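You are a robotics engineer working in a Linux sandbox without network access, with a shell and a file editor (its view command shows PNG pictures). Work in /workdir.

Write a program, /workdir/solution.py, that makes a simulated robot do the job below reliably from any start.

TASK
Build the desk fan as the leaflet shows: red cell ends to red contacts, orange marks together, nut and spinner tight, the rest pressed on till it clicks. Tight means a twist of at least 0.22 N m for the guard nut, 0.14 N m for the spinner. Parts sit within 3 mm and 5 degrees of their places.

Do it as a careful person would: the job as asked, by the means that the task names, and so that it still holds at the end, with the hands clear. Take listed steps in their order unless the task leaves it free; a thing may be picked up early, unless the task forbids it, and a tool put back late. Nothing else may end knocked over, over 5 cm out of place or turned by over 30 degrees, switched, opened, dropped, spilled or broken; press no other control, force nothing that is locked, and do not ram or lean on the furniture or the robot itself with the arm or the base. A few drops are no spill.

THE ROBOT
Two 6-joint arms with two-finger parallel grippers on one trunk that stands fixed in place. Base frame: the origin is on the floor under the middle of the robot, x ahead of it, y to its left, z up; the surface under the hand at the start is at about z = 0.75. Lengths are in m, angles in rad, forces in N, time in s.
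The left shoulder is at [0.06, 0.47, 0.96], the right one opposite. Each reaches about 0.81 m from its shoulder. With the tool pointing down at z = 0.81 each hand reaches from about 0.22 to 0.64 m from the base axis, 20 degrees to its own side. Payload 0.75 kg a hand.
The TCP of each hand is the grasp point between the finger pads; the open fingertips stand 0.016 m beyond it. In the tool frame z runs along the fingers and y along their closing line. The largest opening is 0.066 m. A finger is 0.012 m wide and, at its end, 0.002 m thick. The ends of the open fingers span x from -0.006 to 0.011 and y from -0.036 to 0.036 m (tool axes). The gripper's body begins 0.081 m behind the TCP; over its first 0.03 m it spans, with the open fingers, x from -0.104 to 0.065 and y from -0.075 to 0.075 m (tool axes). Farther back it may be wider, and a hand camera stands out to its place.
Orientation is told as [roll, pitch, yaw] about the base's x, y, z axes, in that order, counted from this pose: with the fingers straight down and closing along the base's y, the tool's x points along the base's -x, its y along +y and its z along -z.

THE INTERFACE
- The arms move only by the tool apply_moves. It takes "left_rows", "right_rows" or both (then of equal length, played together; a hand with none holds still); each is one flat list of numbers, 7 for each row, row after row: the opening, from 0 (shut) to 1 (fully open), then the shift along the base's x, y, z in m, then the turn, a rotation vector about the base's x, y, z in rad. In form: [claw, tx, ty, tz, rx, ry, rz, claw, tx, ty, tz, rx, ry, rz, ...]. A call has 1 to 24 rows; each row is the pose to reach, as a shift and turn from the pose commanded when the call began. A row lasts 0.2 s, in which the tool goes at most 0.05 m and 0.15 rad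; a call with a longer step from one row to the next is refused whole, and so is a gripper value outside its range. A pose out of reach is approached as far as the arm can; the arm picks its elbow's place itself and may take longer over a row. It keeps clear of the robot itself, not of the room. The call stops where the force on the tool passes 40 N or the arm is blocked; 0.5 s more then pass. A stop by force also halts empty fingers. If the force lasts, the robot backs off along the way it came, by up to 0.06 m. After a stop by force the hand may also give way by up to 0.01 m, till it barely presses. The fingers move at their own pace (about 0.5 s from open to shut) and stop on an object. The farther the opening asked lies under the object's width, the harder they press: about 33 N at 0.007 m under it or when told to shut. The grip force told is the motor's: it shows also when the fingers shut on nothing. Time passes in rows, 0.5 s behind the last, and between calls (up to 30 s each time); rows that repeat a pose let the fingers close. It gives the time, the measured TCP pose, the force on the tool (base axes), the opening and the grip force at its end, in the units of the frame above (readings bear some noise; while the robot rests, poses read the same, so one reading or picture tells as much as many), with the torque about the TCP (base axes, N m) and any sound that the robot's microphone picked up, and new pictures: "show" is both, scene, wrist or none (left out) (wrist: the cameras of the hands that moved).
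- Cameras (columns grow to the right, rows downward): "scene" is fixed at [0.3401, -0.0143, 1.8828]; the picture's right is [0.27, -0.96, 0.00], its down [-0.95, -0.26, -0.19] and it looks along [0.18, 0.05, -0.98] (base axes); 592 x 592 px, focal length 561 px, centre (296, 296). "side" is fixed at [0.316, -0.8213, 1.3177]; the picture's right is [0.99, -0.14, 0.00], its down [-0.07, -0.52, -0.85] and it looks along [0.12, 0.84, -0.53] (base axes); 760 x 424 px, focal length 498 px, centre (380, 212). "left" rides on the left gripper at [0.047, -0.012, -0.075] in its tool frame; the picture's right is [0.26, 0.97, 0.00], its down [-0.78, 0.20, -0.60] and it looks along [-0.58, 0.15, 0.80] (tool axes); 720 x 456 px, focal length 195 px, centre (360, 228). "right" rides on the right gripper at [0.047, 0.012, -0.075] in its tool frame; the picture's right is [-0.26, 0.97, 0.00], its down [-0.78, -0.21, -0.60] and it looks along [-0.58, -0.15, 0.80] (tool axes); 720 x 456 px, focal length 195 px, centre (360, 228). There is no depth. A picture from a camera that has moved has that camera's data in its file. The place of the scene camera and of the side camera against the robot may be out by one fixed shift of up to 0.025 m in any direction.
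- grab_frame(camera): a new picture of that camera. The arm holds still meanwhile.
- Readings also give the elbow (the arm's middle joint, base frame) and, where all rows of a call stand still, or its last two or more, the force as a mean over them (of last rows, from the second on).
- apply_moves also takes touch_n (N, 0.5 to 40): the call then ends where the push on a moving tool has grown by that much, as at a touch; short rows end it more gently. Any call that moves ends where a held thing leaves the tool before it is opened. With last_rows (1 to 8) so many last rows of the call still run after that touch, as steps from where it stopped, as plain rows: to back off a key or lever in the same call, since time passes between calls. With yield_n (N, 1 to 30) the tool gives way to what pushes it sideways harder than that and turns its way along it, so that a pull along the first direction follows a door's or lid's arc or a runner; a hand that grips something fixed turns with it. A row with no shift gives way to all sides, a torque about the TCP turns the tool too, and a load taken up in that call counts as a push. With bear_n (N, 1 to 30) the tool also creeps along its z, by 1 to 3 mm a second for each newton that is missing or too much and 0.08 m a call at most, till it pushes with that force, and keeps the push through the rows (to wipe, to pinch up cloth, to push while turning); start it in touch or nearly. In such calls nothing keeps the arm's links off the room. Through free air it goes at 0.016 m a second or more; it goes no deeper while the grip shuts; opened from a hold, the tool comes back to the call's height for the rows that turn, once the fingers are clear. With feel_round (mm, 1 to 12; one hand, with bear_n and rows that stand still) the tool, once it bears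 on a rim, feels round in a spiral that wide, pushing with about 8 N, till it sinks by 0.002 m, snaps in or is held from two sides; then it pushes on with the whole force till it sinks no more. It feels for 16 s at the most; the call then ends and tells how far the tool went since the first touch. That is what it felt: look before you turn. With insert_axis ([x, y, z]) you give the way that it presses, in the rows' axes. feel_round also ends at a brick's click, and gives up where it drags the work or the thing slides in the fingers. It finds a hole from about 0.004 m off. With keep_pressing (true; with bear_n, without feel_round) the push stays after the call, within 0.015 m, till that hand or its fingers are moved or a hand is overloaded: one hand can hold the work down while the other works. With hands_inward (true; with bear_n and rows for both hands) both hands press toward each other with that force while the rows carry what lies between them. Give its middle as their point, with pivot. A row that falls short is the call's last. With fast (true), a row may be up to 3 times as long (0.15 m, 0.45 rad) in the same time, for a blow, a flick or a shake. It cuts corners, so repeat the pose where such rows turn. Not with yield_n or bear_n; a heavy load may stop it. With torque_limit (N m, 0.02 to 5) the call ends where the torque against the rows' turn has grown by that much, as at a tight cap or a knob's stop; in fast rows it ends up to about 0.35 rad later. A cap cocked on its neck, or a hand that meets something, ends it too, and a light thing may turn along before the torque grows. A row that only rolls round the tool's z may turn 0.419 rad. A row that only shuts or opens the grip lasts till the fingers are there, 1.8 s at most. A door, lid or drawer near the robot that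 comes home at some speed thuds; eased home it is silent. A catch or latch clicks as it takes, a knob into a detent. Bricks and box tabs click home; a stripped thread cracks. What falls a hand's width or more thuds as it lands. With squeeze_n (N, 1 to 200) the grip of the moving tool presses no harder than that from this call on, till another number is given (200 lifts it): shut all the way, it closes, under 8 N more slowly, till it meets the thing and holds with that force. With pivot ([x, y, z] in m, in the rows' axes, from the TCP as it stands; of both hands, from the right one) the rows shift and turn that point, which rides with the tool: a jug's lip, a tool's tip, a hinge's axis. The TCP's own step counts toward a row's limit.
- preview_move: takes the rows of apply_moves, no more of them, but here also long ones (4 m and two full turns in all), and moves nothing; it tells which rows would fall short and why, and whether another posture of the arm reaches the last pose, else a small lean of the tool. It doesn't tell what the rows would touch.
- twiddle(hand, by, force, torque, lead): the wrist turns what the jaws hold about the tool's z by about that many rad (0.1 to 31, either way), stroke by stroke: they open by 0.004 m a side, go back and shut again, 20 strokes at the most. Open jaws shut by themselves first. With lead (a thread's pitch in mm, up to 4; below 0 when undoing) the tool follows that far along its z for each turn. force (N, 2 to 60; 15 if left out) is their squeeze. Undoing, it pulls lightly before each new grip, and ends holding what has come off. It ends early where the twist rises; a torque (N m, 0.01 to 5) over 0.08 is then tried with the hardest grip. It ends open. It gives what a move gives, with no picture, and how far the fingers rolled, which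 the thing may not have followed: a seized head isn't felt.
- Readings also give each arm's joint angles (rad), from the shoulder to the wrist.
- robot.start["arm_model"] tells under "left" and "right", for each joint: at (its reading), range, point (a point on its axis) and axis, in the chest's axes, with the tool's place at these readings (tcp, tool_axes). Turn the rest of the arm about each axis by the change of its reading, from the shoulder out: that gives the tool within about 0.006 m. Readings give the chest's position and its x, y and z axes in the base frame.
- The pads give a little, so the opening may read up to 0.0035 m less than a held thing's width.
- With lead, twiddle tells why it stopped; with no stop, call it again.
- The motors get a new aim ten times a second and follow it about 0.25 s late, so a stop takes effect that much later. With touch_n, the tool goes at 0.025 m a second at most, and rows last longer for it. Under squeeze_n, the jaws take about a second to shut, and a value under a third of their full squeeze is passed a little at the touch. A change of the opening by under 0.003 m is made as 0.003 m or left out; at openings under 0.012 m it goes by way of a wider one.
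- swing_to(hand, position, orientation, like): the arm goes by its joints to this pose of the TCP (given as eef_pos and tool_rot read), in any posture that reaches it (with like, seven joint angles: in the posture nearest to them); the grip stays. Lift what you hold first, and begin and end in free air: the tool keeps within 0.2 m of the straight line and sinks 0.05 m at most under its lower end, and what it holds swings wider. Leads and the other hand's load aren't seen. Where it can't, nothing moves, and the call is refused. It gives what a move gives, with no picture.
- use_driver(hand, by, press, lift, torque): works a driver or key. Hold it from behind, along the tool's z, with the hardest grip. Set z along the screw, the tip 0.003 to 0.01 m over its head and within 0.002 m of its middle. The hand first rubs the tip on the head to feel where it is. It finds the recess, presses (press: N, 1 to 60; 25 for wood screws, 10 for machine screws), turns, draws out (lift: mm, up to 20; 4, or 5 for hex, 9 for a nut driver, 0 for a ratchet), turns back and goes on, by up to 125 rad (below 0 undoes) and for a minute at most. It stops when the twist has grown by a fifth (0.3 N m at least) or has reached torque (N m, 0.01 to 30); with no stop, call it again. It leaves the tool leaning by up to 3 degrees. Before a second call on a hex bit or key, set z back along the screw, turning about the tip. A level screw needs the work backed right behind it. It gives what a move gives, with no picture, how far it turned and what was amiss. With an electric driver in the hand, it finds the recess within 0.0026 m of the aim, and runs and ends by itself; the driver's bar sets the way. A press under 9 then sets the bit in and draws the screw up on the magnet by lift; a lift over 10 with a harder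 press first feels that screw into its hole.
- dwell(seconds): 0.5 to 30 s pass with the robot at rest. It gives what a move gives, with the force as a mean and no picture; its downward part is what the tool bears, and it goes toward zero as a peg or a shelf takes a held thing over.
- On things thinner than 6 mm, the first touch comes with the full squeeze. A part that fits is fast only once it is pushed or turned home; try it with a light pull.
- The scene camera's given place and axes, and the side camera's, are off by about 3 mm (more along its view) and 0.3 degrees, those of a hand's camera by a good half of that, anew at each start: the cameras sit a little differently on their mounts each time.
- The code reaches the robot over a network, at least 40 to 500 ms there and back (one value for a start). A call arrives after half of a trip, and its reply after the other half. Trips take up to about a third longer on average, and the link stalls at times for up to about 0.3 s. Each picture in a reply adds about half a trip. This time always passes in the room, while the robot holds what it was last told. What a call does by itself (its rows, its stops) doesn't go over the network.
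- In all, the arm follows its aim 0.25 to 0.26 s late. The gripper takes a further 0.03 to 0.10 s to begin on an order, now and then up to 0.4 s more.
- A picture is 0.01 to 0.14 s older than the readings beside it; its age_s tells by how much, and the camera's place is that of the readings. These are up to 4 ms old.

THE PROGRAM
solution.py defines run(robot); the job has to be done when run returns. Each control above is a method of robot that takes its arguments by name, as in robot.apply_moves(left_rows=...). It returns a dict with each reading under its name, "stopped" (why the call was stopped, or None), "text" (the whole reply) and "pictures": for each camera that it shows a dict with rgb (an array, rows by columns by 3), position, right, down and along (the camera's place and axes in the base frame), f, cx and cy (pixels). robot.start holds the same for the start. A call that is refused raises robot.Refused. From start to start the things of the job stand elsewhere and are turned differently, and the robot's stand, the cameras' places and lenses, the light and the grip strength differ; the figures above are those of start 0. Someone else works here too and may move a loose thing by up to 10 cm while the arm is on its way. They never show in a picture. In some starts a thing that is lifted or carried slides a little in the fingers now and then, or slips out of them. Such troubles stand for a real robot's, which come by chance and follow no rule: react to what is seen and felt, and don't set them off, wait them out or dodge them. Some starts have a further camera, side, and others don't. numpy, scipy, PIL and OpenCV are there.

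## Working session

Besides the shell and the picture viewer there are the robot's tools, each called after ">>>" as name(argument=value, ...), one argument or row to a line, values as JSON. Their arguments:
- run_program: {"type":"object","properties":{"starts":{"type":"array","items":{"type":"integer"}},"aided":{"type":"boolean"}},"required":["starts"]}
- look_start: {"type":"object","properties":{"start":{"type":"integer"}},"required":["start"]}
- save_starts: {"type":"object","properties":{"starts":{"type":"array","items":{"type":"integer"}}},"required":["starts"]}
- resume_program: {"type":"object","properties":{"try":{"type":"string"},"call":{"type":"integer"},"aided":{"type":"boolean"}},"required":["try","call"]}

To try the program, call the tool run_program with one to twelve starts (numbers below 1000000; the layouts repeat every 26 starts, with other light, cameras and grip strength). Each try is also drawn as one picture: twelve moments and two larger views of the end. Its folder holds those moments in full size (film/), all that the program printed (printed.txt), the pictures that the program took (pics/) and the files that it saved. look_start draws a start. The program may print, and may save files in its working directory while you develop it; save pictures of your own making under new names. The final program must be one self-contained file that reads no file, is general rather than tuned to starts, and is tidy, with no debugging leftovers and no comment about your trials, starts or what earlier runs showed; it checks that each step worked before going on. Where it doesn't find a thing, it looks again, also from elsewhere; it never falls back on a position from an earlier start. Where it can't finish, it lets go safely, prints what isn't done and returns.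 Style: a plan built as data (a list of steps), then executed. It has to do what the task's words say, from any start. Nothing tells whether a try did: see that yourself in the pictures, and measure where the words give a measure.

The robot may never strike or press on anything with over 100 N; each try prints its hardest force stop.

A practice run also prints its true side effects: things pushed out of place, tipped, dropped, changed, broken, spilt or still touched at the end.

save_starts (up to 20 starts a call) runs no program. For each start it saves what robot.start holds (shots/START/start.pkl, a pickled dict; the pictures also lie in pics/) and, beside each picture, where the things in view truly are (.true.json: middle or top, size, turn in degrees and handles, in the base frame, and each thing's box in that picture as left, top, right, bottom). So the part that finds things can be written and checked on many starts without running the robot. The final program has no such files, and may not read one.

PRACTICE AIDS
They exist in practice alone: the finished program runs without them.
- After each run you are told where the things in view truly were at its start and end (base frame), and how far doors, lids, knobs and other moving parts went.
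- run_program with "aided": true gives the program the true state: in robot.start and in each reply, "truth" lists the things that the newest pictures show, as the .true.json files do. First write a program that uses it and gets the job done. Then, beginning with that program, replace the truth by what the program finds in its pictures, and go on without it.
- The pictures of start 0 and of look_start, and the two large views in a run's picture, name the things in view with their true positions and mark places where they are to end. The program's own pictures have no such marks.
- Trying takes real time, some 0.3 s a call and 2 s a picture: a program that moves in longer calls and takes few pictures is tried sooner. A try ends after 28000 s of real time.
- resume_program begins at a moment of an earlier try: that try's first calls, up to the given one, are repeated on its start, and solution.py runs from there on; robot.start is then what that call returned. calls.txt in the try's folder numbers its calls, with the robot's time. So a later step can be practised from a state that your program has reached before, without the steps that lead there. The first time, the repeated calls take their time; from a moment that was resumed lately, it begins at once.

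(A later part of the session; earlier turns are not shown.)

View /tmp/a.png

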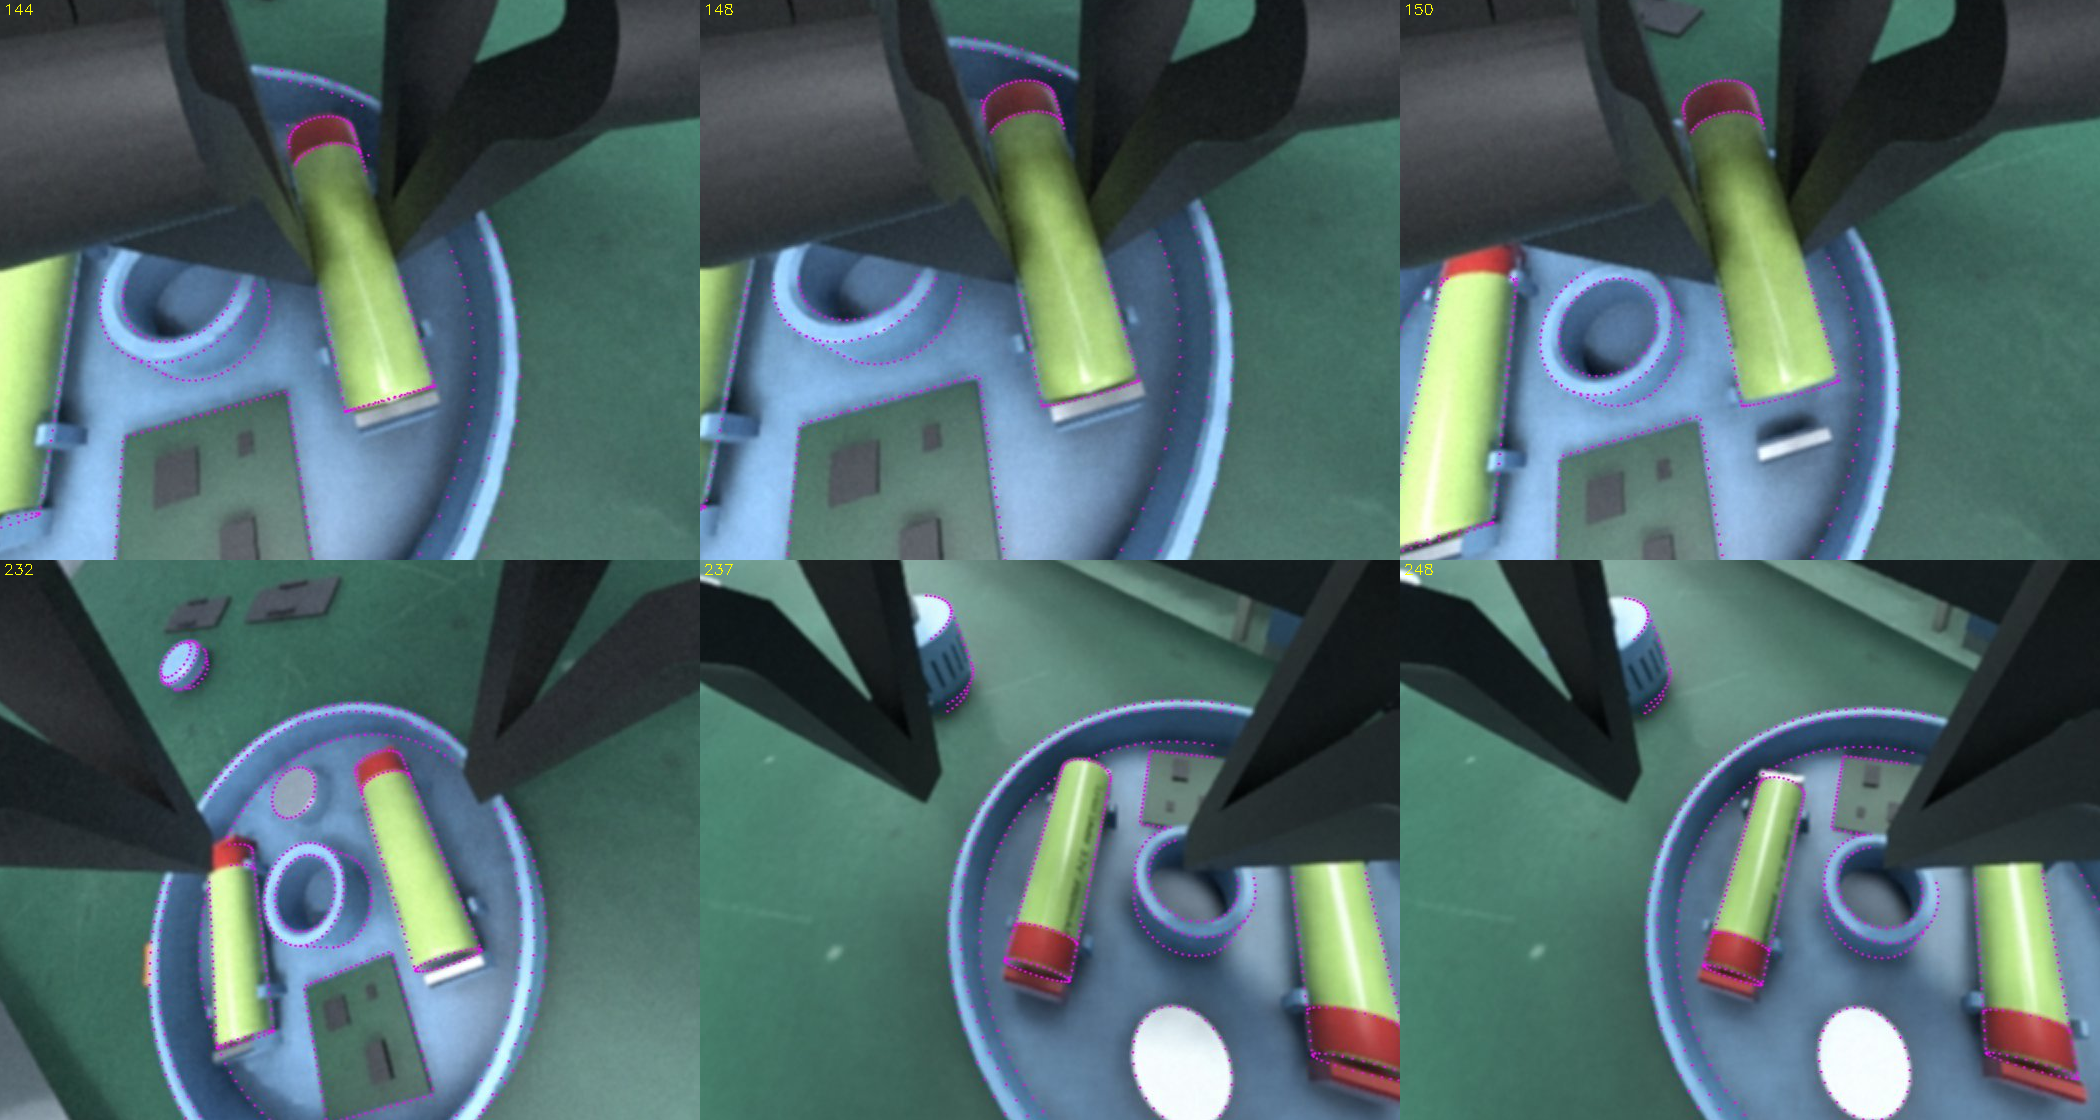

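```bash
cd /workdir && grep -n "def set_aside" -A40 src/i_skills.py && grep -n "def put_down" -A40 src/i_skills.py && grep -n "def sink_to" -A30 src/e_arm.py && grep -n "def swing" -A40 src/e_arm.py
```

```text
454:    def set_aside(self, arm):
455-        """Sets the load down on a free spot, allowing for its hanging lower than is known."""
456-        part = arm.load
457-        stations, costs = self.stations(part)
458-        tools = stations @ inverse(part.local)
459-        tool = tools[np.argmin(arm.strain(tools) + costs)]
460-        held, slack = part.local, 0.7 * part.shape.extent
461-        self.bench.lift(arm, 40 * MM)
462-        part.local = inverse(arm.tool.pose()) @ raised(part.pose(), -slack)
463-        try:
464-            self.bench.travel(arm, raised(tool, slack + 20 * MM))
465-        finally:
466-            part.local = held
467-        self.bench.lift(arm, -12 * MM)
468-        if arm.follow(straight(arm.tool.pose(), raised(tool, 3 * MM), 5 * MM), touch_n=12):
469-            arm.sink_to(tool[2, 3])
470-        self.release(arm)
471-
472-    def let_go(self, arm):
473-        """Sets down whatever the hand holds, and draws it clear."""
474-        part = arm.load
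475-        if part:
476-            arm.load = None
477-            arm.pause()
478-            arm.load, arm.load_width = part if arm.width > 0.5 * MM else None, arm.width
479-        step = self.steps.get(arm.load)
480-        if step and step.onto and np.less(self.misfit(step), (8, step.entry, 10)).all():
481-            return self.release(arm, self.parts[step.onto])
482-        if arm.load:
483-            self.set_aside(arm)
484-        if part:
485-            self.bench.mislay(part)
486-        elif arm.tool.place()[2] < 1.0:
487-            arm.relax()
488-            arm.set_opening(arm.width + 10 * MM)
489-            self.bench.lift(arm, 50 * MM)
490-
491-    def locate(self, step):
492-        """Finds the step's part. One that is nowhere else may have dropped into its place, and is looked for there."""
493-        part = self.parts[step.name]
494-        strayed = part.strayed
105:    def put_down(self, arm, goal):
106-        part = arm.load
107-        self.bench.travel(arm, raised(goal @ inverse(part.local), 25 * MM))
108-        self.check_load(arm, self.bench.look(arm, part))
109-        tool = goal @ inverse(part.local)
110-        arm.settle(raised(tool, 6 * MM))
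111-        arm.sink_to(tool[2, 3] - 1.5 * MM)
112-        landed = pose((*(part.middle() - moved(goal, part.shape.middle * UP))[:2], 0)) @ goal
113-        self.release(arm)
114-        part.put(None, landed)
115-        part.loosen(pose(part.middle()), 1.5 * ON_TABLE[0])
116-        if part.strayed:
117-            self.bench.need(part)
118-        else:
119-            self.check_lying(arm, part)
120-
121-    def shift(self, part, goals, costs):
122-        """Moves a part on the table to the best of these poses."""
123-        carry = Planner(self.bench, part).direct(goals, costs, last=False)
124-        self.take(part, carry)
125-        self.put_down(carry.arm, carry.goal)
126-
127-    # ------------------------------------------------------------ the building site
128-
129-    def height_of(self, step):
130-        return step.seat[2] * MM + (self.height_of(self.steps[self.parts[step.onto]]) if step.onto else 0)
131-
132-    def keep_off(self, step):
133-        """How far from the fan's axis a part has to lie, to be out of the way and yet to be got at in its turn."""
134-        high = self.height_of(step) + step.shape.top > 60 * MM
135-        return (0.14 + step.shape.radius) if high else (0.1 + step.shape.extent)
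136-
137-    def stations(self, part):
138-        keep_off = 0 if part is self.base else self.keep_off(self.steps[part])
139-        return Planner(self.bench, part).stations(self.site, keep_off)
140-
141-    def in_the_way(self, site):
142-        return [step for step in self.plan[1:] for part in [self.parts[step.name]]
143-                if part.known and not part.parent and length(part.middle()[:2] - site) < self.keep_off(step)]
144-
145-    def choose_site(self):
203:    def sink_to(self, height):
204-        """Goes on straight down till the tool is at this height, or rests on something."""
205-        for _ in range(2):
206-            depth = self.tool.place()[2] - height
207-            if depth > 1.2 * MM:
208-                self.swing(joint_angles(raised(chain(self.command)[-1], -depth)))
209-
210-    def feel_down(self, height):
211-        """Goes on down with a light push only, twisting to and fro if held up. Tells whether it got to this height."""
212-        self.swing(joint_angles(raised(chain(self.command)[-1], height - self.tool.place()[2])))
213-        if self.tool.place()[2] > height + MM:
214-            pushing = self.command + 2 * give_of(self.command)
215-            self.send([pushing + roll * ROLL for roll in (0, 8, 16, 8, 0, -8, -16, -8, 0, 0)])
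216-        return self.tool.place()[2] < height + MM
217-
218-    def bear(self, force):
219-        """Presses straight down with the force where the tool stands, keeping the wrist's twist."""
220-        angles = self.joints.angles
221-        self.swing(np.r_[(self.rest_command(angles) + (force + 3) * give_of(angles))[:5], self.command[5]])
222-
223-    def points_down(self):
224-        return angle_between(self.tool.pose()[:3, 2], -UP) < 12 * DEG
225-
226-    def push(self):
227-        return self.reply[self.hand + "_force"][2]
228-
229-    def clicked(self):
230-        return self.sounds[-1:] in (["snap"], ["click"])
231-
232-    def press(self, goal, force):
233-        """Aims at the goal and beyond it, so as to press straight down with the force."""
150:    def swing(self, command):
151-        """Gives the command as an absolute pose where the robot allows it, since that is more exact than rows are."""
152-        frame = pose(self.shoulder) @ chain(command)[-1] @ about_y(np.pi)
153-        try:
154-            reply = self.robot.swing_to(hand=self.hand, position=frame[:3, 3].tolist(),
155-                                        orientation=Rotation.from_matrix(frame[:3, :3]).as_euler("xyz").tolist(),
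156-                                        like=np.insert(command * self.senses, 2, 0).tolist())
157-        except self.robot.Refused:
158-            return self.send(rows_between(self.command, command) + [command])
159-        return self.moved_by(reply, command)
160-
161:    def swing_joints(self, angles):
162-        return self.swing(self.rest_command(angles) + np.sign(angles - self.joints.angles) * play_of(angles))
163-
164-    def send(self, commands, **options):
165-        """Plays one row for each set of joint commands, with the present opening."""
166-        for first in range(0, len(commands), 24):
167-            start, batch = chain(self.command)[-1], commands[first:first + 24]
168-            rows = [(self.opening / FULL_OPENING, *difference(start, chain(command)[-1])) for command in batch]
169-            reply = self.robot.apply_moves(**{self.hand + "_rows": np.ravel(rows).round(7).tolist()}, **options)
170-            if not self.moved_by(reply, batch[-1]):
171-                return False
172-        return True
173-
174-    def steer(self, waypoints, **options):
175-        """Moves through these joint angles, with each joint's command leading by its play."""
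176-        angles, commands = self.joints.angles, [self.command]
177-        lead = self.command - self.rest_command(angles)
178-        for wanted in waypoints:
179-            play = play_of(wanted)
180-            lead = np.clip(np.clip(lead, -play, play) + 5 * (wanted - angles), -play, play)
181-            commands += rows_between(commands[-1], self.rest_command(wanted) + lead)
182-            angles = wanted
183-        return self.send(commands[1:], **options)
184-
185-    def follow(self, goals, **options):
186-        return self.steer([self.angles_for(goal) for goal in goals], **options)
187-
188-    def settle(self, goal, within=2.5 * MM):
189-        """Comes down on the goal with every joint sliding the way that it will go on, so that no play is left."""
190-        wanted = self.angles_for(goal)
191-        onward = self.angles_for(raised(goal, -5 * MM)) - wanted
192-        way = np.where(onward < 0, -1, 1)
193-        stride = way * np.maximum(abs(onward), np.array([0.2, 0.7, 0.6, 0.4, 0.5, 0.3]) * DEG)
194-        lead = way * play_of(wanted)
195-        for _ in range(3):
196-            self.swing_joints(wanted - 2 * stride)
197-            self.swing(self.rest_command(wanted - stride) + lead)
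198-            self.trim = np.clip(self.trim + 0.8 * (wanted - stride - self.joints.angles), -DEG, DEG)
199-            self.swing(self.rest_command(wanted) + lead)
200-            if length(self.tool.place()[:2] - goal[:2, 3]) < within:
201-                break
```

```bash
cd /workdir && grep -n "def gripper_cloud" -A40 src/b_shapes.py; grep -n "gripper_cloud\|sink_to\|put_down\|set_aside" src/*.py; wc -l src/*.py
```

```text
227:def gripper_cloud(opening):
228-    finger = FINGER_CLOUD + [0, opening / 2, 0]
229-    return np.vstack([finger, finger * [1, -1, 1], HAND_CLOUD])
src/b_shapes.py:227:def gripper_cloud(opening):
src/e_arm.py:203:    def sink_to(self, height):
src/e_arm.py:280:                moved(self.tool.pose(), gripper_cloud(self.width))]
src/g_bench.py:277:        cloud = gripper_cloud(max(arm.width, arm.opening))
src/h_plan.py:53:        cloud = gripper_cloud(width * MM)
src/i_skills.py:46:            if self.bench.room(gripper_cloud(opening), [tool], self.bench.group(part))[0] > 2.5 * MM:
src/i_skills.py:73:        clear = moved(part.pose(), wide)[:, 2].max() - moved(tool, gripper_cloud(0))[:, 2].min()
src/i_skills.py:80:        arm.sink_to(tool[2, 3])
src/i_skills.py:105:    def put_down(self, arm, goal):
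src/i_skills.py:111:        arm.sink_to(tool[2, 3] - 1.5 * MM)
src/i_skills.py:125:        self.put_down(carry.arm, carry.goal)
src/i_skills.py:256:            self.put_down(carry.arm, carry.goal)
src/i_skills.py:291:                arm.sink_to(tool[2, 3] + step.thread[0] * MM)
src/i_skills.py:345:        arm.sink_to(tool[2, 3])
src/i_skills.py:454:    def set_aside(self, arm):
src/i_skills.py:469:            arm.sink_to(tool[2, 3])
src/i_skills.py:483:            self.set_aside(arm)
   115 src/a_head.py
   229 src/b_shapes.py
   186 src/c_view.py
   157 src/d_belief.py
   289 src/e_arm.py
   150 src/f_find.py
   327 src/g_bench.py
   157 src/h_plan.py
   566 src/i_skills.py
  2176 total
```

```bash
cd /workdir && cat src/i_skills.py
```

```text
# ---------------------------------------------------------------- the work

@dataclass(frozen=True)
class Step:
    """One step of the leaflet. Lengths are in mm.

    onto, seat: the part that takes it, and its place on that part; entry: how far
    over that place it meets the other part; push: where fingertips can press on it;
    thread: the length and pitch of its thread; twist: the torque (N m) that makes it tight;
    handle: where the fan can be carried by it; snug: whether its place has to be felt for.
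    """
    name: str
    shape: Shape
    action: Callable
    onto: str = None
    seat: tuple = (0, 0, 0)
    entry: float = 0.0
    push: Grip = None
    thread: tuple = (0, 0)
    twist: float = 0.0
    handle: Grip = None
    snug: bool = False


class Builder:
    """Carries out the steps."""

    FORCES = (12, 18, 23)
    STROKE = 2.65

    def __init__(self, robot, plan):
        self.plan = plan
        self.troubles = Trouble, robot.Refused, ValueError
        self.bench = Bench(robot, {step.name: step.shape for step in plan})
        self.parts = self.bench.parts
        self.steps = {self.parts[step.name]: step for step in plan}
        self.base = self.parts[plan[0].name]
        self.site = self.choose_site()

    # ------------------------------------------------------------ taking and putting

    def opening_at(self, part, tool):
        """The widest opening round the part that leaves the fingers room at this pose."""
        for margin in (14, 11, 8, 6):
            opening = min((part.grip.width + margin) * MM, FULL_OPENING)
            if self.bench.room(gripper_cloud(opening), [tool], self.bench.group(part))[0] > 2.5 * MM:
                break
        return opening

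    def check_lying(self, arm, part):
        """Looks whether a loose part is where it should be."""
        view = self.bench.look(arm, part)
        fit = self.bench.refit(view, part, ON_TABLE if part.stands() else PROPPED)
        unlike = self.bench.group(part) == [part] and self.bench.likeness(view, part) < 0.45
        if (fit or 0) < FIT_ENOUGH or unlike or not self.bench.right_way_round(view, part):
            self.bench.mislay(part)
            raise Trouble(f"the {part.name} is not where it was")

    def check_load(self, arm, view):
        """Sees how the load sits in the fingers."""
        fit = self.bench.refit(view, arm.load, IN_HAND, arm.tool.pose() @ FINGERTIPS)
        if (fit or 0) < 0.2 or not self.bench.right_way_round(view, arm.load):
            raise Trouble(f"the {arm.load.name} sits badly in the fingers")

    def take(self, part, carry):
        if np.isinf(carry.cost):
            self.bench.mislay(part)
            raise Trouble(f"there is no way to get hold of the {part.name}")
        arm, grip = carry.arm, part.grip
        cloud = moved(inverse(part.pose()), self.bench.cloud_of(part))
        wide = cloud[length(cloud[:, :2]) > (grip.aside + grip.width / 2 - 6) * MM]
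        tool = part.pose() @ carry.hold
        clear = moved(part.pose(), wide)[:, 2].max() - moved(tool, gripper_cloud(0))[:, 2].min()
        arm.opening = FULL_OPENING
        self.bench.travel(arm, raised(tool, clear + 30 * MM))
        self.check_lying(arm, part)
        tool = part.pose() @ carry.hold
        arm.set_opening(self.opening_at(part, tool))
        arm.settle(raised(tool, clear + 3 * MM))
        arm.sink_to(tool[2, 3])
        arm.set_opening(0, squeeze_n=200)
        if not grip.width - 5 < arm.width / MM < grip.width + 4:
            raise Trouble(f"the fingers missed the {part.name}")
        part.strayed = has_fallen(part)
        local = inverse(arm.tool.pose()) @ part.pose()
        part.put(arm.tool, pose((0, -(local @ carry.hold @ FINGERTIPS)[1, 3], 0)) @ local)
        part.loosen(arm.tool.pose() @ FINGERTIPS, spread((0.8, 0.3, 0.8), 3 if grip.aside else 1))
        arm.load, arm.load_width = part, arm.width
        self.bench.lift(arm, 30 * MM)
        self.check_load(arm, self.bench.look(arm, part))

    def release(self, arm, onto=None):
        """Lets the load go where it is and rises clear of it."""
        part, arm.load = arm.load, None
        arm.relax()
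        part.attach(onto)
        arm.set_opening(self.opening_at(part, arm.tool.pose()))
        self.withdraw(arm, part)

    def withdraw(self, arm, part):
        tips = (arm.tool.pose() @ FINGERTIPS)[2, 3]
        self.bench.lift(arm, np.clip(self.bench.cloud_of(part)[:, 2].max() - tips, 0, 40 * MM) + 25 * MM)
        arm.set_opening(FULL_OPENING)

    def put_down(self, arm, goal):
        part = arm.load
        self.bench.travel(arm, raised(goal @ inverse(part.local), 25 * MM))
        self.check_load(arm, self.bench.look(arm, part))
        tool = goal @ inverse(part.local)
        arm.settle(raised(tool, 6 * MM))
        arm.sink_to(tool[2, 3] - 1.5 * MM)
        landed = pose((*(part.middle() - moved(goal, part.shape.middle * UP))[:2], 0)) @ goal
        self.release(arm)
        part.put(None, landed)
        part.loosen(pose(part.middle()), 1.5 * ON_TABLE[0])
        if part.strayed:
            self.bench.need(part)
        else:
            self.check_lying(arm, part)

    def shift(self, part, goals, costs):
        """Moves a part on the table to the best of these poses."""
        carry = Planner(self.bench, part).direct(goals, costs, last=False)
        self.take(part, carry)
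        self.put_down(carry.arm, carry.goal)

    # ------------------------------------------------------------ the building site

    def height_of(self, step):
        return step.seat[2] * MM + (self.height_of(self.steps[self.parts[step.onto]]) if step.onto else 0)

    def keep_off(self, step):
        """How far from the fan's axis a part has to lie, to be out of the way and yet to be got at in its turn."""
        high = self.height_of(step) + step.shape.top > 60 * MM
        return (0.14 + step.shape.radius) if high else (0.1 + step.shape.extent)

    def stations(self, part):
        keep_off = 0 if part is self.base else self.keep_off(self.steps[part])
        return Planner(self.bench, part).stations(self.site, keep_off)

    def in_the_way(self, site):
        return [step for step in self.plan[1:] for part in [self.parts[step.name]]
                if part.known and not part.parent and length(part.middle()[:2] - site) < self.keep_off(step)]

    def choose_site(self):
        """A place between the arms that both reach at the fan's full height, with little in the way."""
        sites = self.bench.chest()[:2] + [(x, y) for x in (0.245, 0.26, 0.275) for y in (-0.045, -0.03, -0.015)]
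        reach = np.max([length(sites - arm.stand.place()[:2]) for arm in self.bench.arms], axis=0)
        costs = (40 * reach + [len(self.in_the_way(site)) for site in sites]
                 + 10 * ramp(on_map(depth_in(1 - self.bench.foreign), sites), 0.085, 0.06))
        return sites[costs.argmin()]

    def clear_site(self, but=None):
        for step in self.in_the_way(self.site):
            if step is not but:
                part = self.parts[step.name]
                self.bench.need(part)
                self.shift(part, *self.stations(part))

    def keep_site(self, step, leeway):
        """Clears away what has come in the way of the work, and fetches the fan back if it has wandered."""
        self.clear_site(but=step)
        if length(self.base.place()[:2] - self.site) > leeway and not self.in_the_way(self.site):
            self.shift(self.base, pose((*self.site, TABLE)) @ spins(10), 0.0)

    def make_room(self, part):
        """Moves away whatever lies nearest to the part."""
        nearest = min((other for other in self.bench.known(but=[part]) if not other.parent),
                      key=lambda other: length(other.middle()[:2] - part.middle()[:2]) - other.shape.radius)
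        self.shift(nearest, *self.stations(nearest))

    def set_up(self, step):
        """Clears the site and sets the base there, turned to suit the parts that have to match its direction."""
        self.site = self.choose_site()
        for _ in range(2):
            if self.in_the_way(self.site):
                self.clear_site()
                self.bench.need(self.base)
        goals, costs = pose((*self.site, TABLE)) @ spins(10), 0.0
        for other in self.plan:
            if other.shape in (CELL, LID) and self.parts[other.name].known:
                planner = Planner(self.bench, self.parts[other.name])
                seat = pose(np.multiply(other.seat, MM)) @ unturned(planner.part)
                tools = goals[:, None] @ seat @ planner.holds
                efforts = [planner.taking(arm) + arm.strain(tools) + arm.handicap for arm in self.bench.arms]
                costs += np.min(efforts, axis=(0, 2), initial=12)
        self.shift(self.parts[step.name], goals, costs)

    # ------------------------------------------------------------ fitting a part

    def seats(self, step):
        """The poses in which the step's part is in its place."""
        seat = self.parts[step.onto].pose() @ pose(np.multiply(step.seat, MM))
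        if step.shape is CELL:
            seat = seat @ about_y(np.pi / 2)
        return seat @ spins(360 if step.shape is LID else 10)

    def misfit(self, step):
        """How far the part is from its place: sideways and upward (mm), and turned (degrees)."""
        frame = self.parts[step.name].pose()
        error = inverse(self.seats(step)[0]) @ frame
        shift = frame[:3, 3] - self.seats(step)[0, :3, 3]
        turn = length(difference(pose(), error)[3:]) if step.shape is LID else angle_between(error[:3, 2], UP)
        return length(shift[:2]) / MM, shift[2] / MM, turn / DEG

    def seated(self, step, height=0.0):
        """The part's pose in its support, this high (mm) over its place and turned about its axis as it is now."""
        seat = self.seats(step)[0]
        spin = about_z(heading((inverse(seat) @ self.parts[step.name].pose())[:3, 0]))
        return inverse(self.parts[step.onto].pose()) @ raised(seat, height * MM) @ spin

    def look_at_fan(self, arm):
        view = self.bench.look(arm, self.base, arm.load)
        if arm.load:
            self.check_load(arm, view)
        fit = self.bench.refit(view, self.base, ON_TABLE, least=70)
        if fit is not None and fit < FIT_ENOUGH:
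            raise Trouble("the fan is not where it was")
        return view

    def inspect(self, arm, step):
        """Looks whether the part lies on its place, and tells how high over it. If not, it counts as loose."""
        part = self.parts[step.name]
        expected = self.seated(step, np.clip(self.misfit(step)[1], 0, step.thread[0] + 3))
        part.known = False
        try:
            view = self.bench.look(arm, self.base)
        finally:
            part.known = True
        self.base.loosen(self.base.pose(), ON_TABLE[0])
        part.loosen(pose(part.middle()), SEATED[0])
        self.bench.belief.absorb(self.bench.outlines(view, self.bench.group(self.base)))
        self.bench.follow_mark(view, self.base)
        fit = self.bench.refit(view, part, SEATED, expected=expected)
        aside, height, turn = self.misfit(step)
        if (fit or 0) < (0.15 if step.twist else 0.38) or height < -3.5 or not self.bench.right_way_round(view, part):
            part.lose()
            raise Trouble(f"the {part.name} is not on its place")
        if aside > 3 or turn > (4 if step.shape is LID else 10) or height > step.thread[0] + 7:
            part.attach(None)
            raise Trouble(f"the {part.name} lies askew")
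        return height

    def fetch(self, step):
        """Gets the part into a hand in a grip that suits its place."""
        part = self.parts[step.name]
        for attempt in range(5):
            carry = Planner(self.bench, part).toward(self.seats(step), self.base.place()[:2], self.keep_off(step))
            if np.isinf(carry.cost) and not attempt and part.cloud()[:, 2].min() < TABLE + 4 * MM:
                self.make_room(part)
                continue
            seat = inverse(self.parts[step.onto].pose()) @ carry.goal
            self.take(part, carry)
            if carry.last:
                return carry.arm, seat
            self.put_down(carry.arm, carry.goal)
            self.bench.mishaps.append(part.pose())
        raise Trouble(f"no good grip on the {part.name} came about")

    def lay_on(self, step):
        """Brings the part onto its place, as far as it goes without force. The hand keeps hold of it."""
        part, support = self.parts[step.name], self.parts[step.onto]
        arm, seat = self.fetch(step)

        def tool(height):
            return raised(support.pose() @ seat @ inverse(part.local), height)

        top = self.bench.cloud_of(self.base)[:, 2].max()
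        hover = top - moved(support.pose() @ seat, part.shape.cloud)[:, 2].min() + 22 * MM
        if part.shape.radius > 25 * MM:
            self.bench.travel(arm, pose(0.06 * (tool(0)[:3, 0] - tool(0)[:3, 2]) * [1, 1, 0]) @ tool(hover), above=True)
            self.look_at_fan(arm)
        for _ in range(3):
            self.bench.travel(arm, tool(hover))
            if not self.bench.right_way_round(self.look_at_fan(arm), support):
                raise Trouble("the fan has turned")
            held = part.local
            self.lower(arm, step, tool(0))
            if self.has_entered(arm, step):
                return arm
            if (abs(difference(held, part.local)) > spread(3, 5)).any():
                break
        raise Trouble(f"the {part.name} does not go on")

    def lower(self, arm, step, tool):
        """Lowers the load toward its place, where the tool has this pose. A snug part is also tried round about."""
        arm.sounds.clear()
        for shift in [(0, 0, 0), *circle(1.5 * MM, 0, 5)]:
            arm.settle(pose(shift) @ raised(tool, (step.entry + 3) * MM), within=0.9 * MM)
            if not step.snug or arm.feel_down(tool[2, 3] + (step.entry - 5) * MM):
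                arm.sink_to(tool[2, 3] + step.thread[0] * MM)
                break
        arm.pause()  # A click that comes while a picture is taken would not be told.

    def has_entered(self, arm, step):
        """Looks whether the part in the hand has found its way onto its place. If not, it is drawn off again."""
        self.check_load(arm, self.bench.look(arm, self.base, arm.load))
        _, height, turn = self.misfit(step)
        entered = height < max(step.entry - 3, step.thread[0] + 2.5) and turn < (2.8 if step.shape is LID else 6)
        return arm.clicked() or entered or self.is_caught(arm, step)

    def is_caught(self, arm, step):
        """Lifts the load a little. If the fan comes up with it, sets both back and tells so."""
        start, seat, outcomes = arm.tool.pose(), self.seats(step)[0], [(0.4, False)]
        self.bench.lift(arm, 20 * MM)
        view = self.bench.look(arm, self.base, arm.load)
        before = self.bench.belief.saved()
        for motion in (pose(), arm.tool.pose() @ inverse(start)):
            fit = self.bench.refit(view, self.base, PROPPED[:1], expected=motion @ self.base.pose())
            outcomes.append((fit or 0, self.seats(step)[0, 2, 3] > seat[2, 3] + 7 * MM))
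            self.bench.belief.restore(before)
        _, caught = max(outcomes)
        if caught:
            arm.follow(straight(arm.tool.pose(), start, 6 * MM) + [start])
        return caught

    def press_home(self, arm):
        """Presses harder and harder till the part clicks, and then once more."""
        goal = raised(arm.tool.pose(), -2 * MM)
        for force in self.FORCES:
            arm.press(goal, force)
            goal[2, 3] = arm.tool.place()[2] - 2 * MM
            if arm.clicked():
                arm.press(goal, min(force + 3, 20))
            if arm.clicked() or arm.push() > 30:
                break

    def reach_for(self, part, grip, tilts, depth=0.0):
        """Brings the open hand that suits best over a part on the fan."""
        arm, hold = Planner(self.bench, part).reaching(grip.holds(tilts, depth), grip.width)
        arm.opening = FULL_OPENING
        self.bench.travel(arm, raised(part.pose() @ hold, 25 * MM))
        return arm, hold

    def tamp(self, step):
        """Presses the part home with the fingertips."""
        part = self.parts[step.name]
        tilts, depth = (range(66, 115, 8), -8.5) if step.shape is CELL else (TILTS[:4], 0)
        arm, hold = self.reach_for(part, step.push, tilts, depth)
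        self.inspect(arm, step)
        tool = part.pose() @ hold
        arm.set_opening(step.push.width * MM)
        arm.settle(raised(tool, 4 * MM))
        arm.sounds.clear()
        arm.sink_to(tool[2, 3])
        self.press_home(arm)
        arm.relax()
        self.withdraw(arm, part)
        return arm

    def make_fast(self, step):
        """From now on the part counts as sitting exactly in its place."""
        part = self.parts[step.name]
        part.put(self.parts[step.onto], self.seated(step))
        part.loosen(part.pose(), spread(0.3, 0.4))
        if step.handle:
            self.base.grip = Grip(step.handle.width, step.handle.low + self.height_of(step) / MM)

    def click_on(self, step):
        part = self.parts[step.name]
        if not part.parent:
            arm = self.lay_on(step)
            if arm.points_down():
                self.press_home(arm)
                if not arm.clicked() and not self.has_entered(arm, step):
                    raise Trouble(f"the {part.name} has turned in the fingers")
            self.release(arm, self.parts[step.onto])
            if self.inspect(arm, step) < 2.5 and arm.clicked():
                return self.make_fast(step)
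        arm = self.tamp(step)
        if self.inspect(arm, step) > (2.5 if arm.clicked() else 1.2):
            raise Trouble(f"the {part.name} does not click home")
        return self.make_fast(step)

    def slip_on(self, step):
        """Puts on a part that a nut is going to hold."""
        part = self.parts[step.name]
        if part.parent:
            arm, _ = self.reach_for(part, part.grip, TILTS[:4])
        else:
            arm = self.lay_on(step)
            if step.push and arm.points_down():
                arm.press(raised(arm.tool.pose(), -2 * MM), self.FORCES[1])
            self.release(arm, self.parts[step.onto])
        if self.inspect(arm, step) > 2.5:
            part.attach(None)
            raise Trouble(f"the {part.name} sits too high")
        self.make_fast(step)

    # ------------------------------------------------------------ screwing

    def grip_on_axis(self, arm, step, squeeze):
        """Takes hold of a nut with the wrist rolled back and its axis on the thread's."""
        part, grip = self.parts[step.name], step.shape.grip

        def tool():
            place = self.parts[step.onto].pose() @ along_z(part.local[2, 3] + 5 * MM + FINGERTIPS[2, 3])
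            return from_polar(arm, *polar(arm, place)[:3], roll=-self.STROKE)

        arm.set_opening((grip.width + 14) * MM)
        arm.swing_joints(arm.angles_for(raised(tool(), 12 * MM)))
        part.loosen(part.pose(), spread((0, 0, 0.5), 0))
        self.look_at_fan(arm)
        arm.settle(tool())
        arm.set_opening(0, squeeze_n=squeeze)
        if abs(arm.width / MM - grip.width) > 5:
            part.lose()
            raise Trouble(f"the fingers missed the {part.name}")

    def tighten(self, arm, twist):
        """Turns on in small steps, pressing the fan onto the table, till the torque is well over `twist`."""
        arm.set_opening(0, squeeze_n=200)
        arm.bear(9)
        slack = 0
        while arm.command[5] < self.STROKE and slack < 6:
            arm.send([arm.command + 4 * ROLL] * 2)
            torque = arm.reply[arm.hand + "_ft_torque"][2]
            if torque > 1.4 * twist + 0.17:
                return True
            slack = slack + 1 if torque < 0.13 else 0
        return False

    def screw_on(self, step):
        part, (thread, pitch) = self.parts[step.name], step.thread
        if not part.parent:
            arm = self.lay_on(step)
            arm.press(raised(arm.tool.pose(), -2 * MM), 2)
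            self.release(arm, self.parts[step.onto])
            self.inspect(arm, step)
        arm, _ = self.reach_for(part, part.grip, [0])
        home = self.base.place()
        for _ in range(int(thread / pitch * np.pi / self.STROKE) + 5):
            self.grip_on_axis(arm, step, 15)
            arm.bear(2)
            homeward = np.clip(home - self.base.place(), -3 * MM, 3 * MM) * [1, 1, 0]
            end = np.r_[joint_angles(pose(homeward) @ chain(arm.command)[-1])[:5], self.STROKE]
            free = arm.send(np.linspace(arm.command, end, 15)[1:], torque_limit=0.12)
            turns = (arm.joints.angles[5] + self.STROKE) / (2 * np.pi)
            part.local = along_z(max(part.local[2, 3] - turns * pitch * MM, step.seat[2] * MM))
            if not free and self.tighten(arm, step.twist):
                break
        else:
            raise Trouble(f"the {part.name} does not get tight")
        arm.bear(0)
        arm.set_opening(self.opening_at(part, arm.tool.pose()))
        self.withdraw(arm, part)
        self.bench.refit(self.look_at_fan(arm), part, ON_THREAD, expected=part.local)
        if self.misfit(step)[1] > 2.8:
            raise Trouble(f"the {part.name} is jammed")
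        self.make_fast(step)

    # ------------------------------------------------------------ the whole job

    def set_aside(self, arm):
        """Sets the load down on a free spot, allowing for its hanging lower than is known."""
        part = arm.load
        stations, costs = self.stations(part)
        tools = stations @ inverse(part.local)
        tool = tools[np.argmin(arm.strain(tools) + costs)]
        held, slack = part.local, 0.7 * part.shape.extent
        self.bench.lift(arm, 40 * MM)
        part.local = inverse(arm.tool.pose()) @ raised(part.pose(), -slack)
        try:
            self.bench.travel(arm, raised(tool, slack + 20 * MM))
        finally:
            part.local = held
        self.bench.lift(arm, -12 * MM)
        if arm.follow(straight(arm.tool.pose(), raised(tool, 3 * MM), 5 * MM), touch_n=12):
            arm.sink_to(tool[2, 3])
        self.release(arm)

    def let_go(self, arm):
        """Sets down whatever the hand holds, and draws it clear."""
        part = arm.load
        if part:
            arm.load = None
            arm.pause()
            arm.load, arm.load_width = part if arm.width > 0.5 * MM else None, arm.width
        step = self.steps.get(arm.load)
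        if step and step.onto and np.less(self.misfit(step), (8, step.entry, 10)).all():
            return self.release(arm, self.parts[step.onto])
        if arm.load:
            self.set_aside(arm)
        if part:
            self.bench.mislay(part)
        elif arm.tool.place()[2] < 1.0:
            arm.relax()
            arm.set_opening(arm.width + 10 * MM)
            self.bench.lift(arm, 50 * MM)

    def locate(self, step):
        """Finds the step's part. One that is nowhere else may have dropped into its place, and is looked for there."""
        part = self.parts[step.name]
        strayed = part.strayed
        self.bench.need(self.base)
        found = self.bench.find(part)
        if strayed and step.onto and (not found or np.less(self.misfit(step), (4, step.entry, 10)).all()):
            part.put(self.parts[step.onto], self.seated(step, step.thread[0]))
            part.known, part.strayed = True, False
        if not part.known:
            raise Trouble(f"the {part.name} is not to be seen")

    def carry_out(self, step):
        """Tries a step till it has worked, each time from what is seen then."""
        self.bench.mishaps.clear()
        for attempt in range(8):
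            try:
                if attempt:
                    for arm in self.bench.arms:
                        self.let_go(arm)
                        self.bench.park(arm)
                if not self.bench.surveyed:
                    self.bench.survey()
                self.locate(step)
                if step.onto and not self.parts[step.name].parent and attempt < 5:
                    self.keep_site(step, (30 if attempt > 2 else 60) * MM)
                step.action(self, step)
                return True
            except self.troubles as trouble:
                print(f"{step.name}: {trouble}")
                self.bench.mishaps += [arm.tool.pose() for arm in self.bench.arms]
        return False

    def finish(self):
        for arm in self.bench.arms:
            for action in (self.let_go, self.bench.park):
                try:
                    action(arm)
                except self.troubles as trouble:
                    print(f"{arm.hand} arm: {trouble}")


def unturned(part):
    """The part's attitude as it would be if it pointed along x."""
    frame = pose(turn=part.pose()[:3, :3])
    return about_z(-heading(frame[:3, 2 if part.shape is CELL else 0])) @ frame


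PLAN = [
    Step("base", BASE, Builder.set_up),
    Step("first cell", CELL, Builder.click_on, "base", (0, -38, 14), entry=16, push=Grip(7, -3.5, 3.5)),
    Step("second cell", CELL, Builder.click_on, "base", (0, 38, 14), entry=16, push=Grip(7, -3.5, 3.5)),
    Step("lid", LID, Builder.click_on, "base", (0, 0, 20), entry=7, push=Grip(34, 26), handle=LID.grip),
    Step("speed wheel", WHEEL, Builder.click_on, "lid", (46, 0, 11), entry=11, push=Grip(0, 18), snug=True),
    Step("column", COLUMN, Builder.click_on, "lid", (0, 0, -15), entry=42, push=Grip(0, 86), handle=COLUMN.grip),
    Step("motor pod", POD, Builder.click_on, "column", (0, 0, 74), entry=13, push=Grip(38, 44), handle=Grip(8, 91)),
    Step("deep guard", GUARD, Builder.slip_on, "motor pod", (0, 0, 44), entry=21),
    Step("guard nut", NUT, Builder.screw_on, "motor pod", (0, 0, 47), entry=17, thread=(8, 1.25), twist=0.22),
    Step("propeller", PROPELLER, Builder.slip_on, "motor pod", (0, 0, 66), entry=35, push=Grip(22, 23)),
    Step("spinner", SPINNER, Builder.screw_on, "motor pod", (0, 0, 91), entry=10, thread=(7, 1.1), twist=0.14,
         handle=SPINNER.grip),
    Step("domed guard", DOME, Builder.click_on, "deep guard", (0, 0, 38.5), entry=7, push=Grip(33, 42),
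         handle=DOME.grip),
    Step("hub cap", CAP, Builder.click_on, "domed guard", (0, 0, 35), entry=8, push=Grip(0, 18)),
]


def run(robot):
    builder = Builder(robot, PLAN)
    steps = list(PLAN)
    try:
        while steps and builder.carry_out(steps[0]):
            steps.pop(0)
    finally:
        builder.finish()
        print("Not done: " + ", ".join(step.name for step in steps) if steps else "The fan is built.")
```

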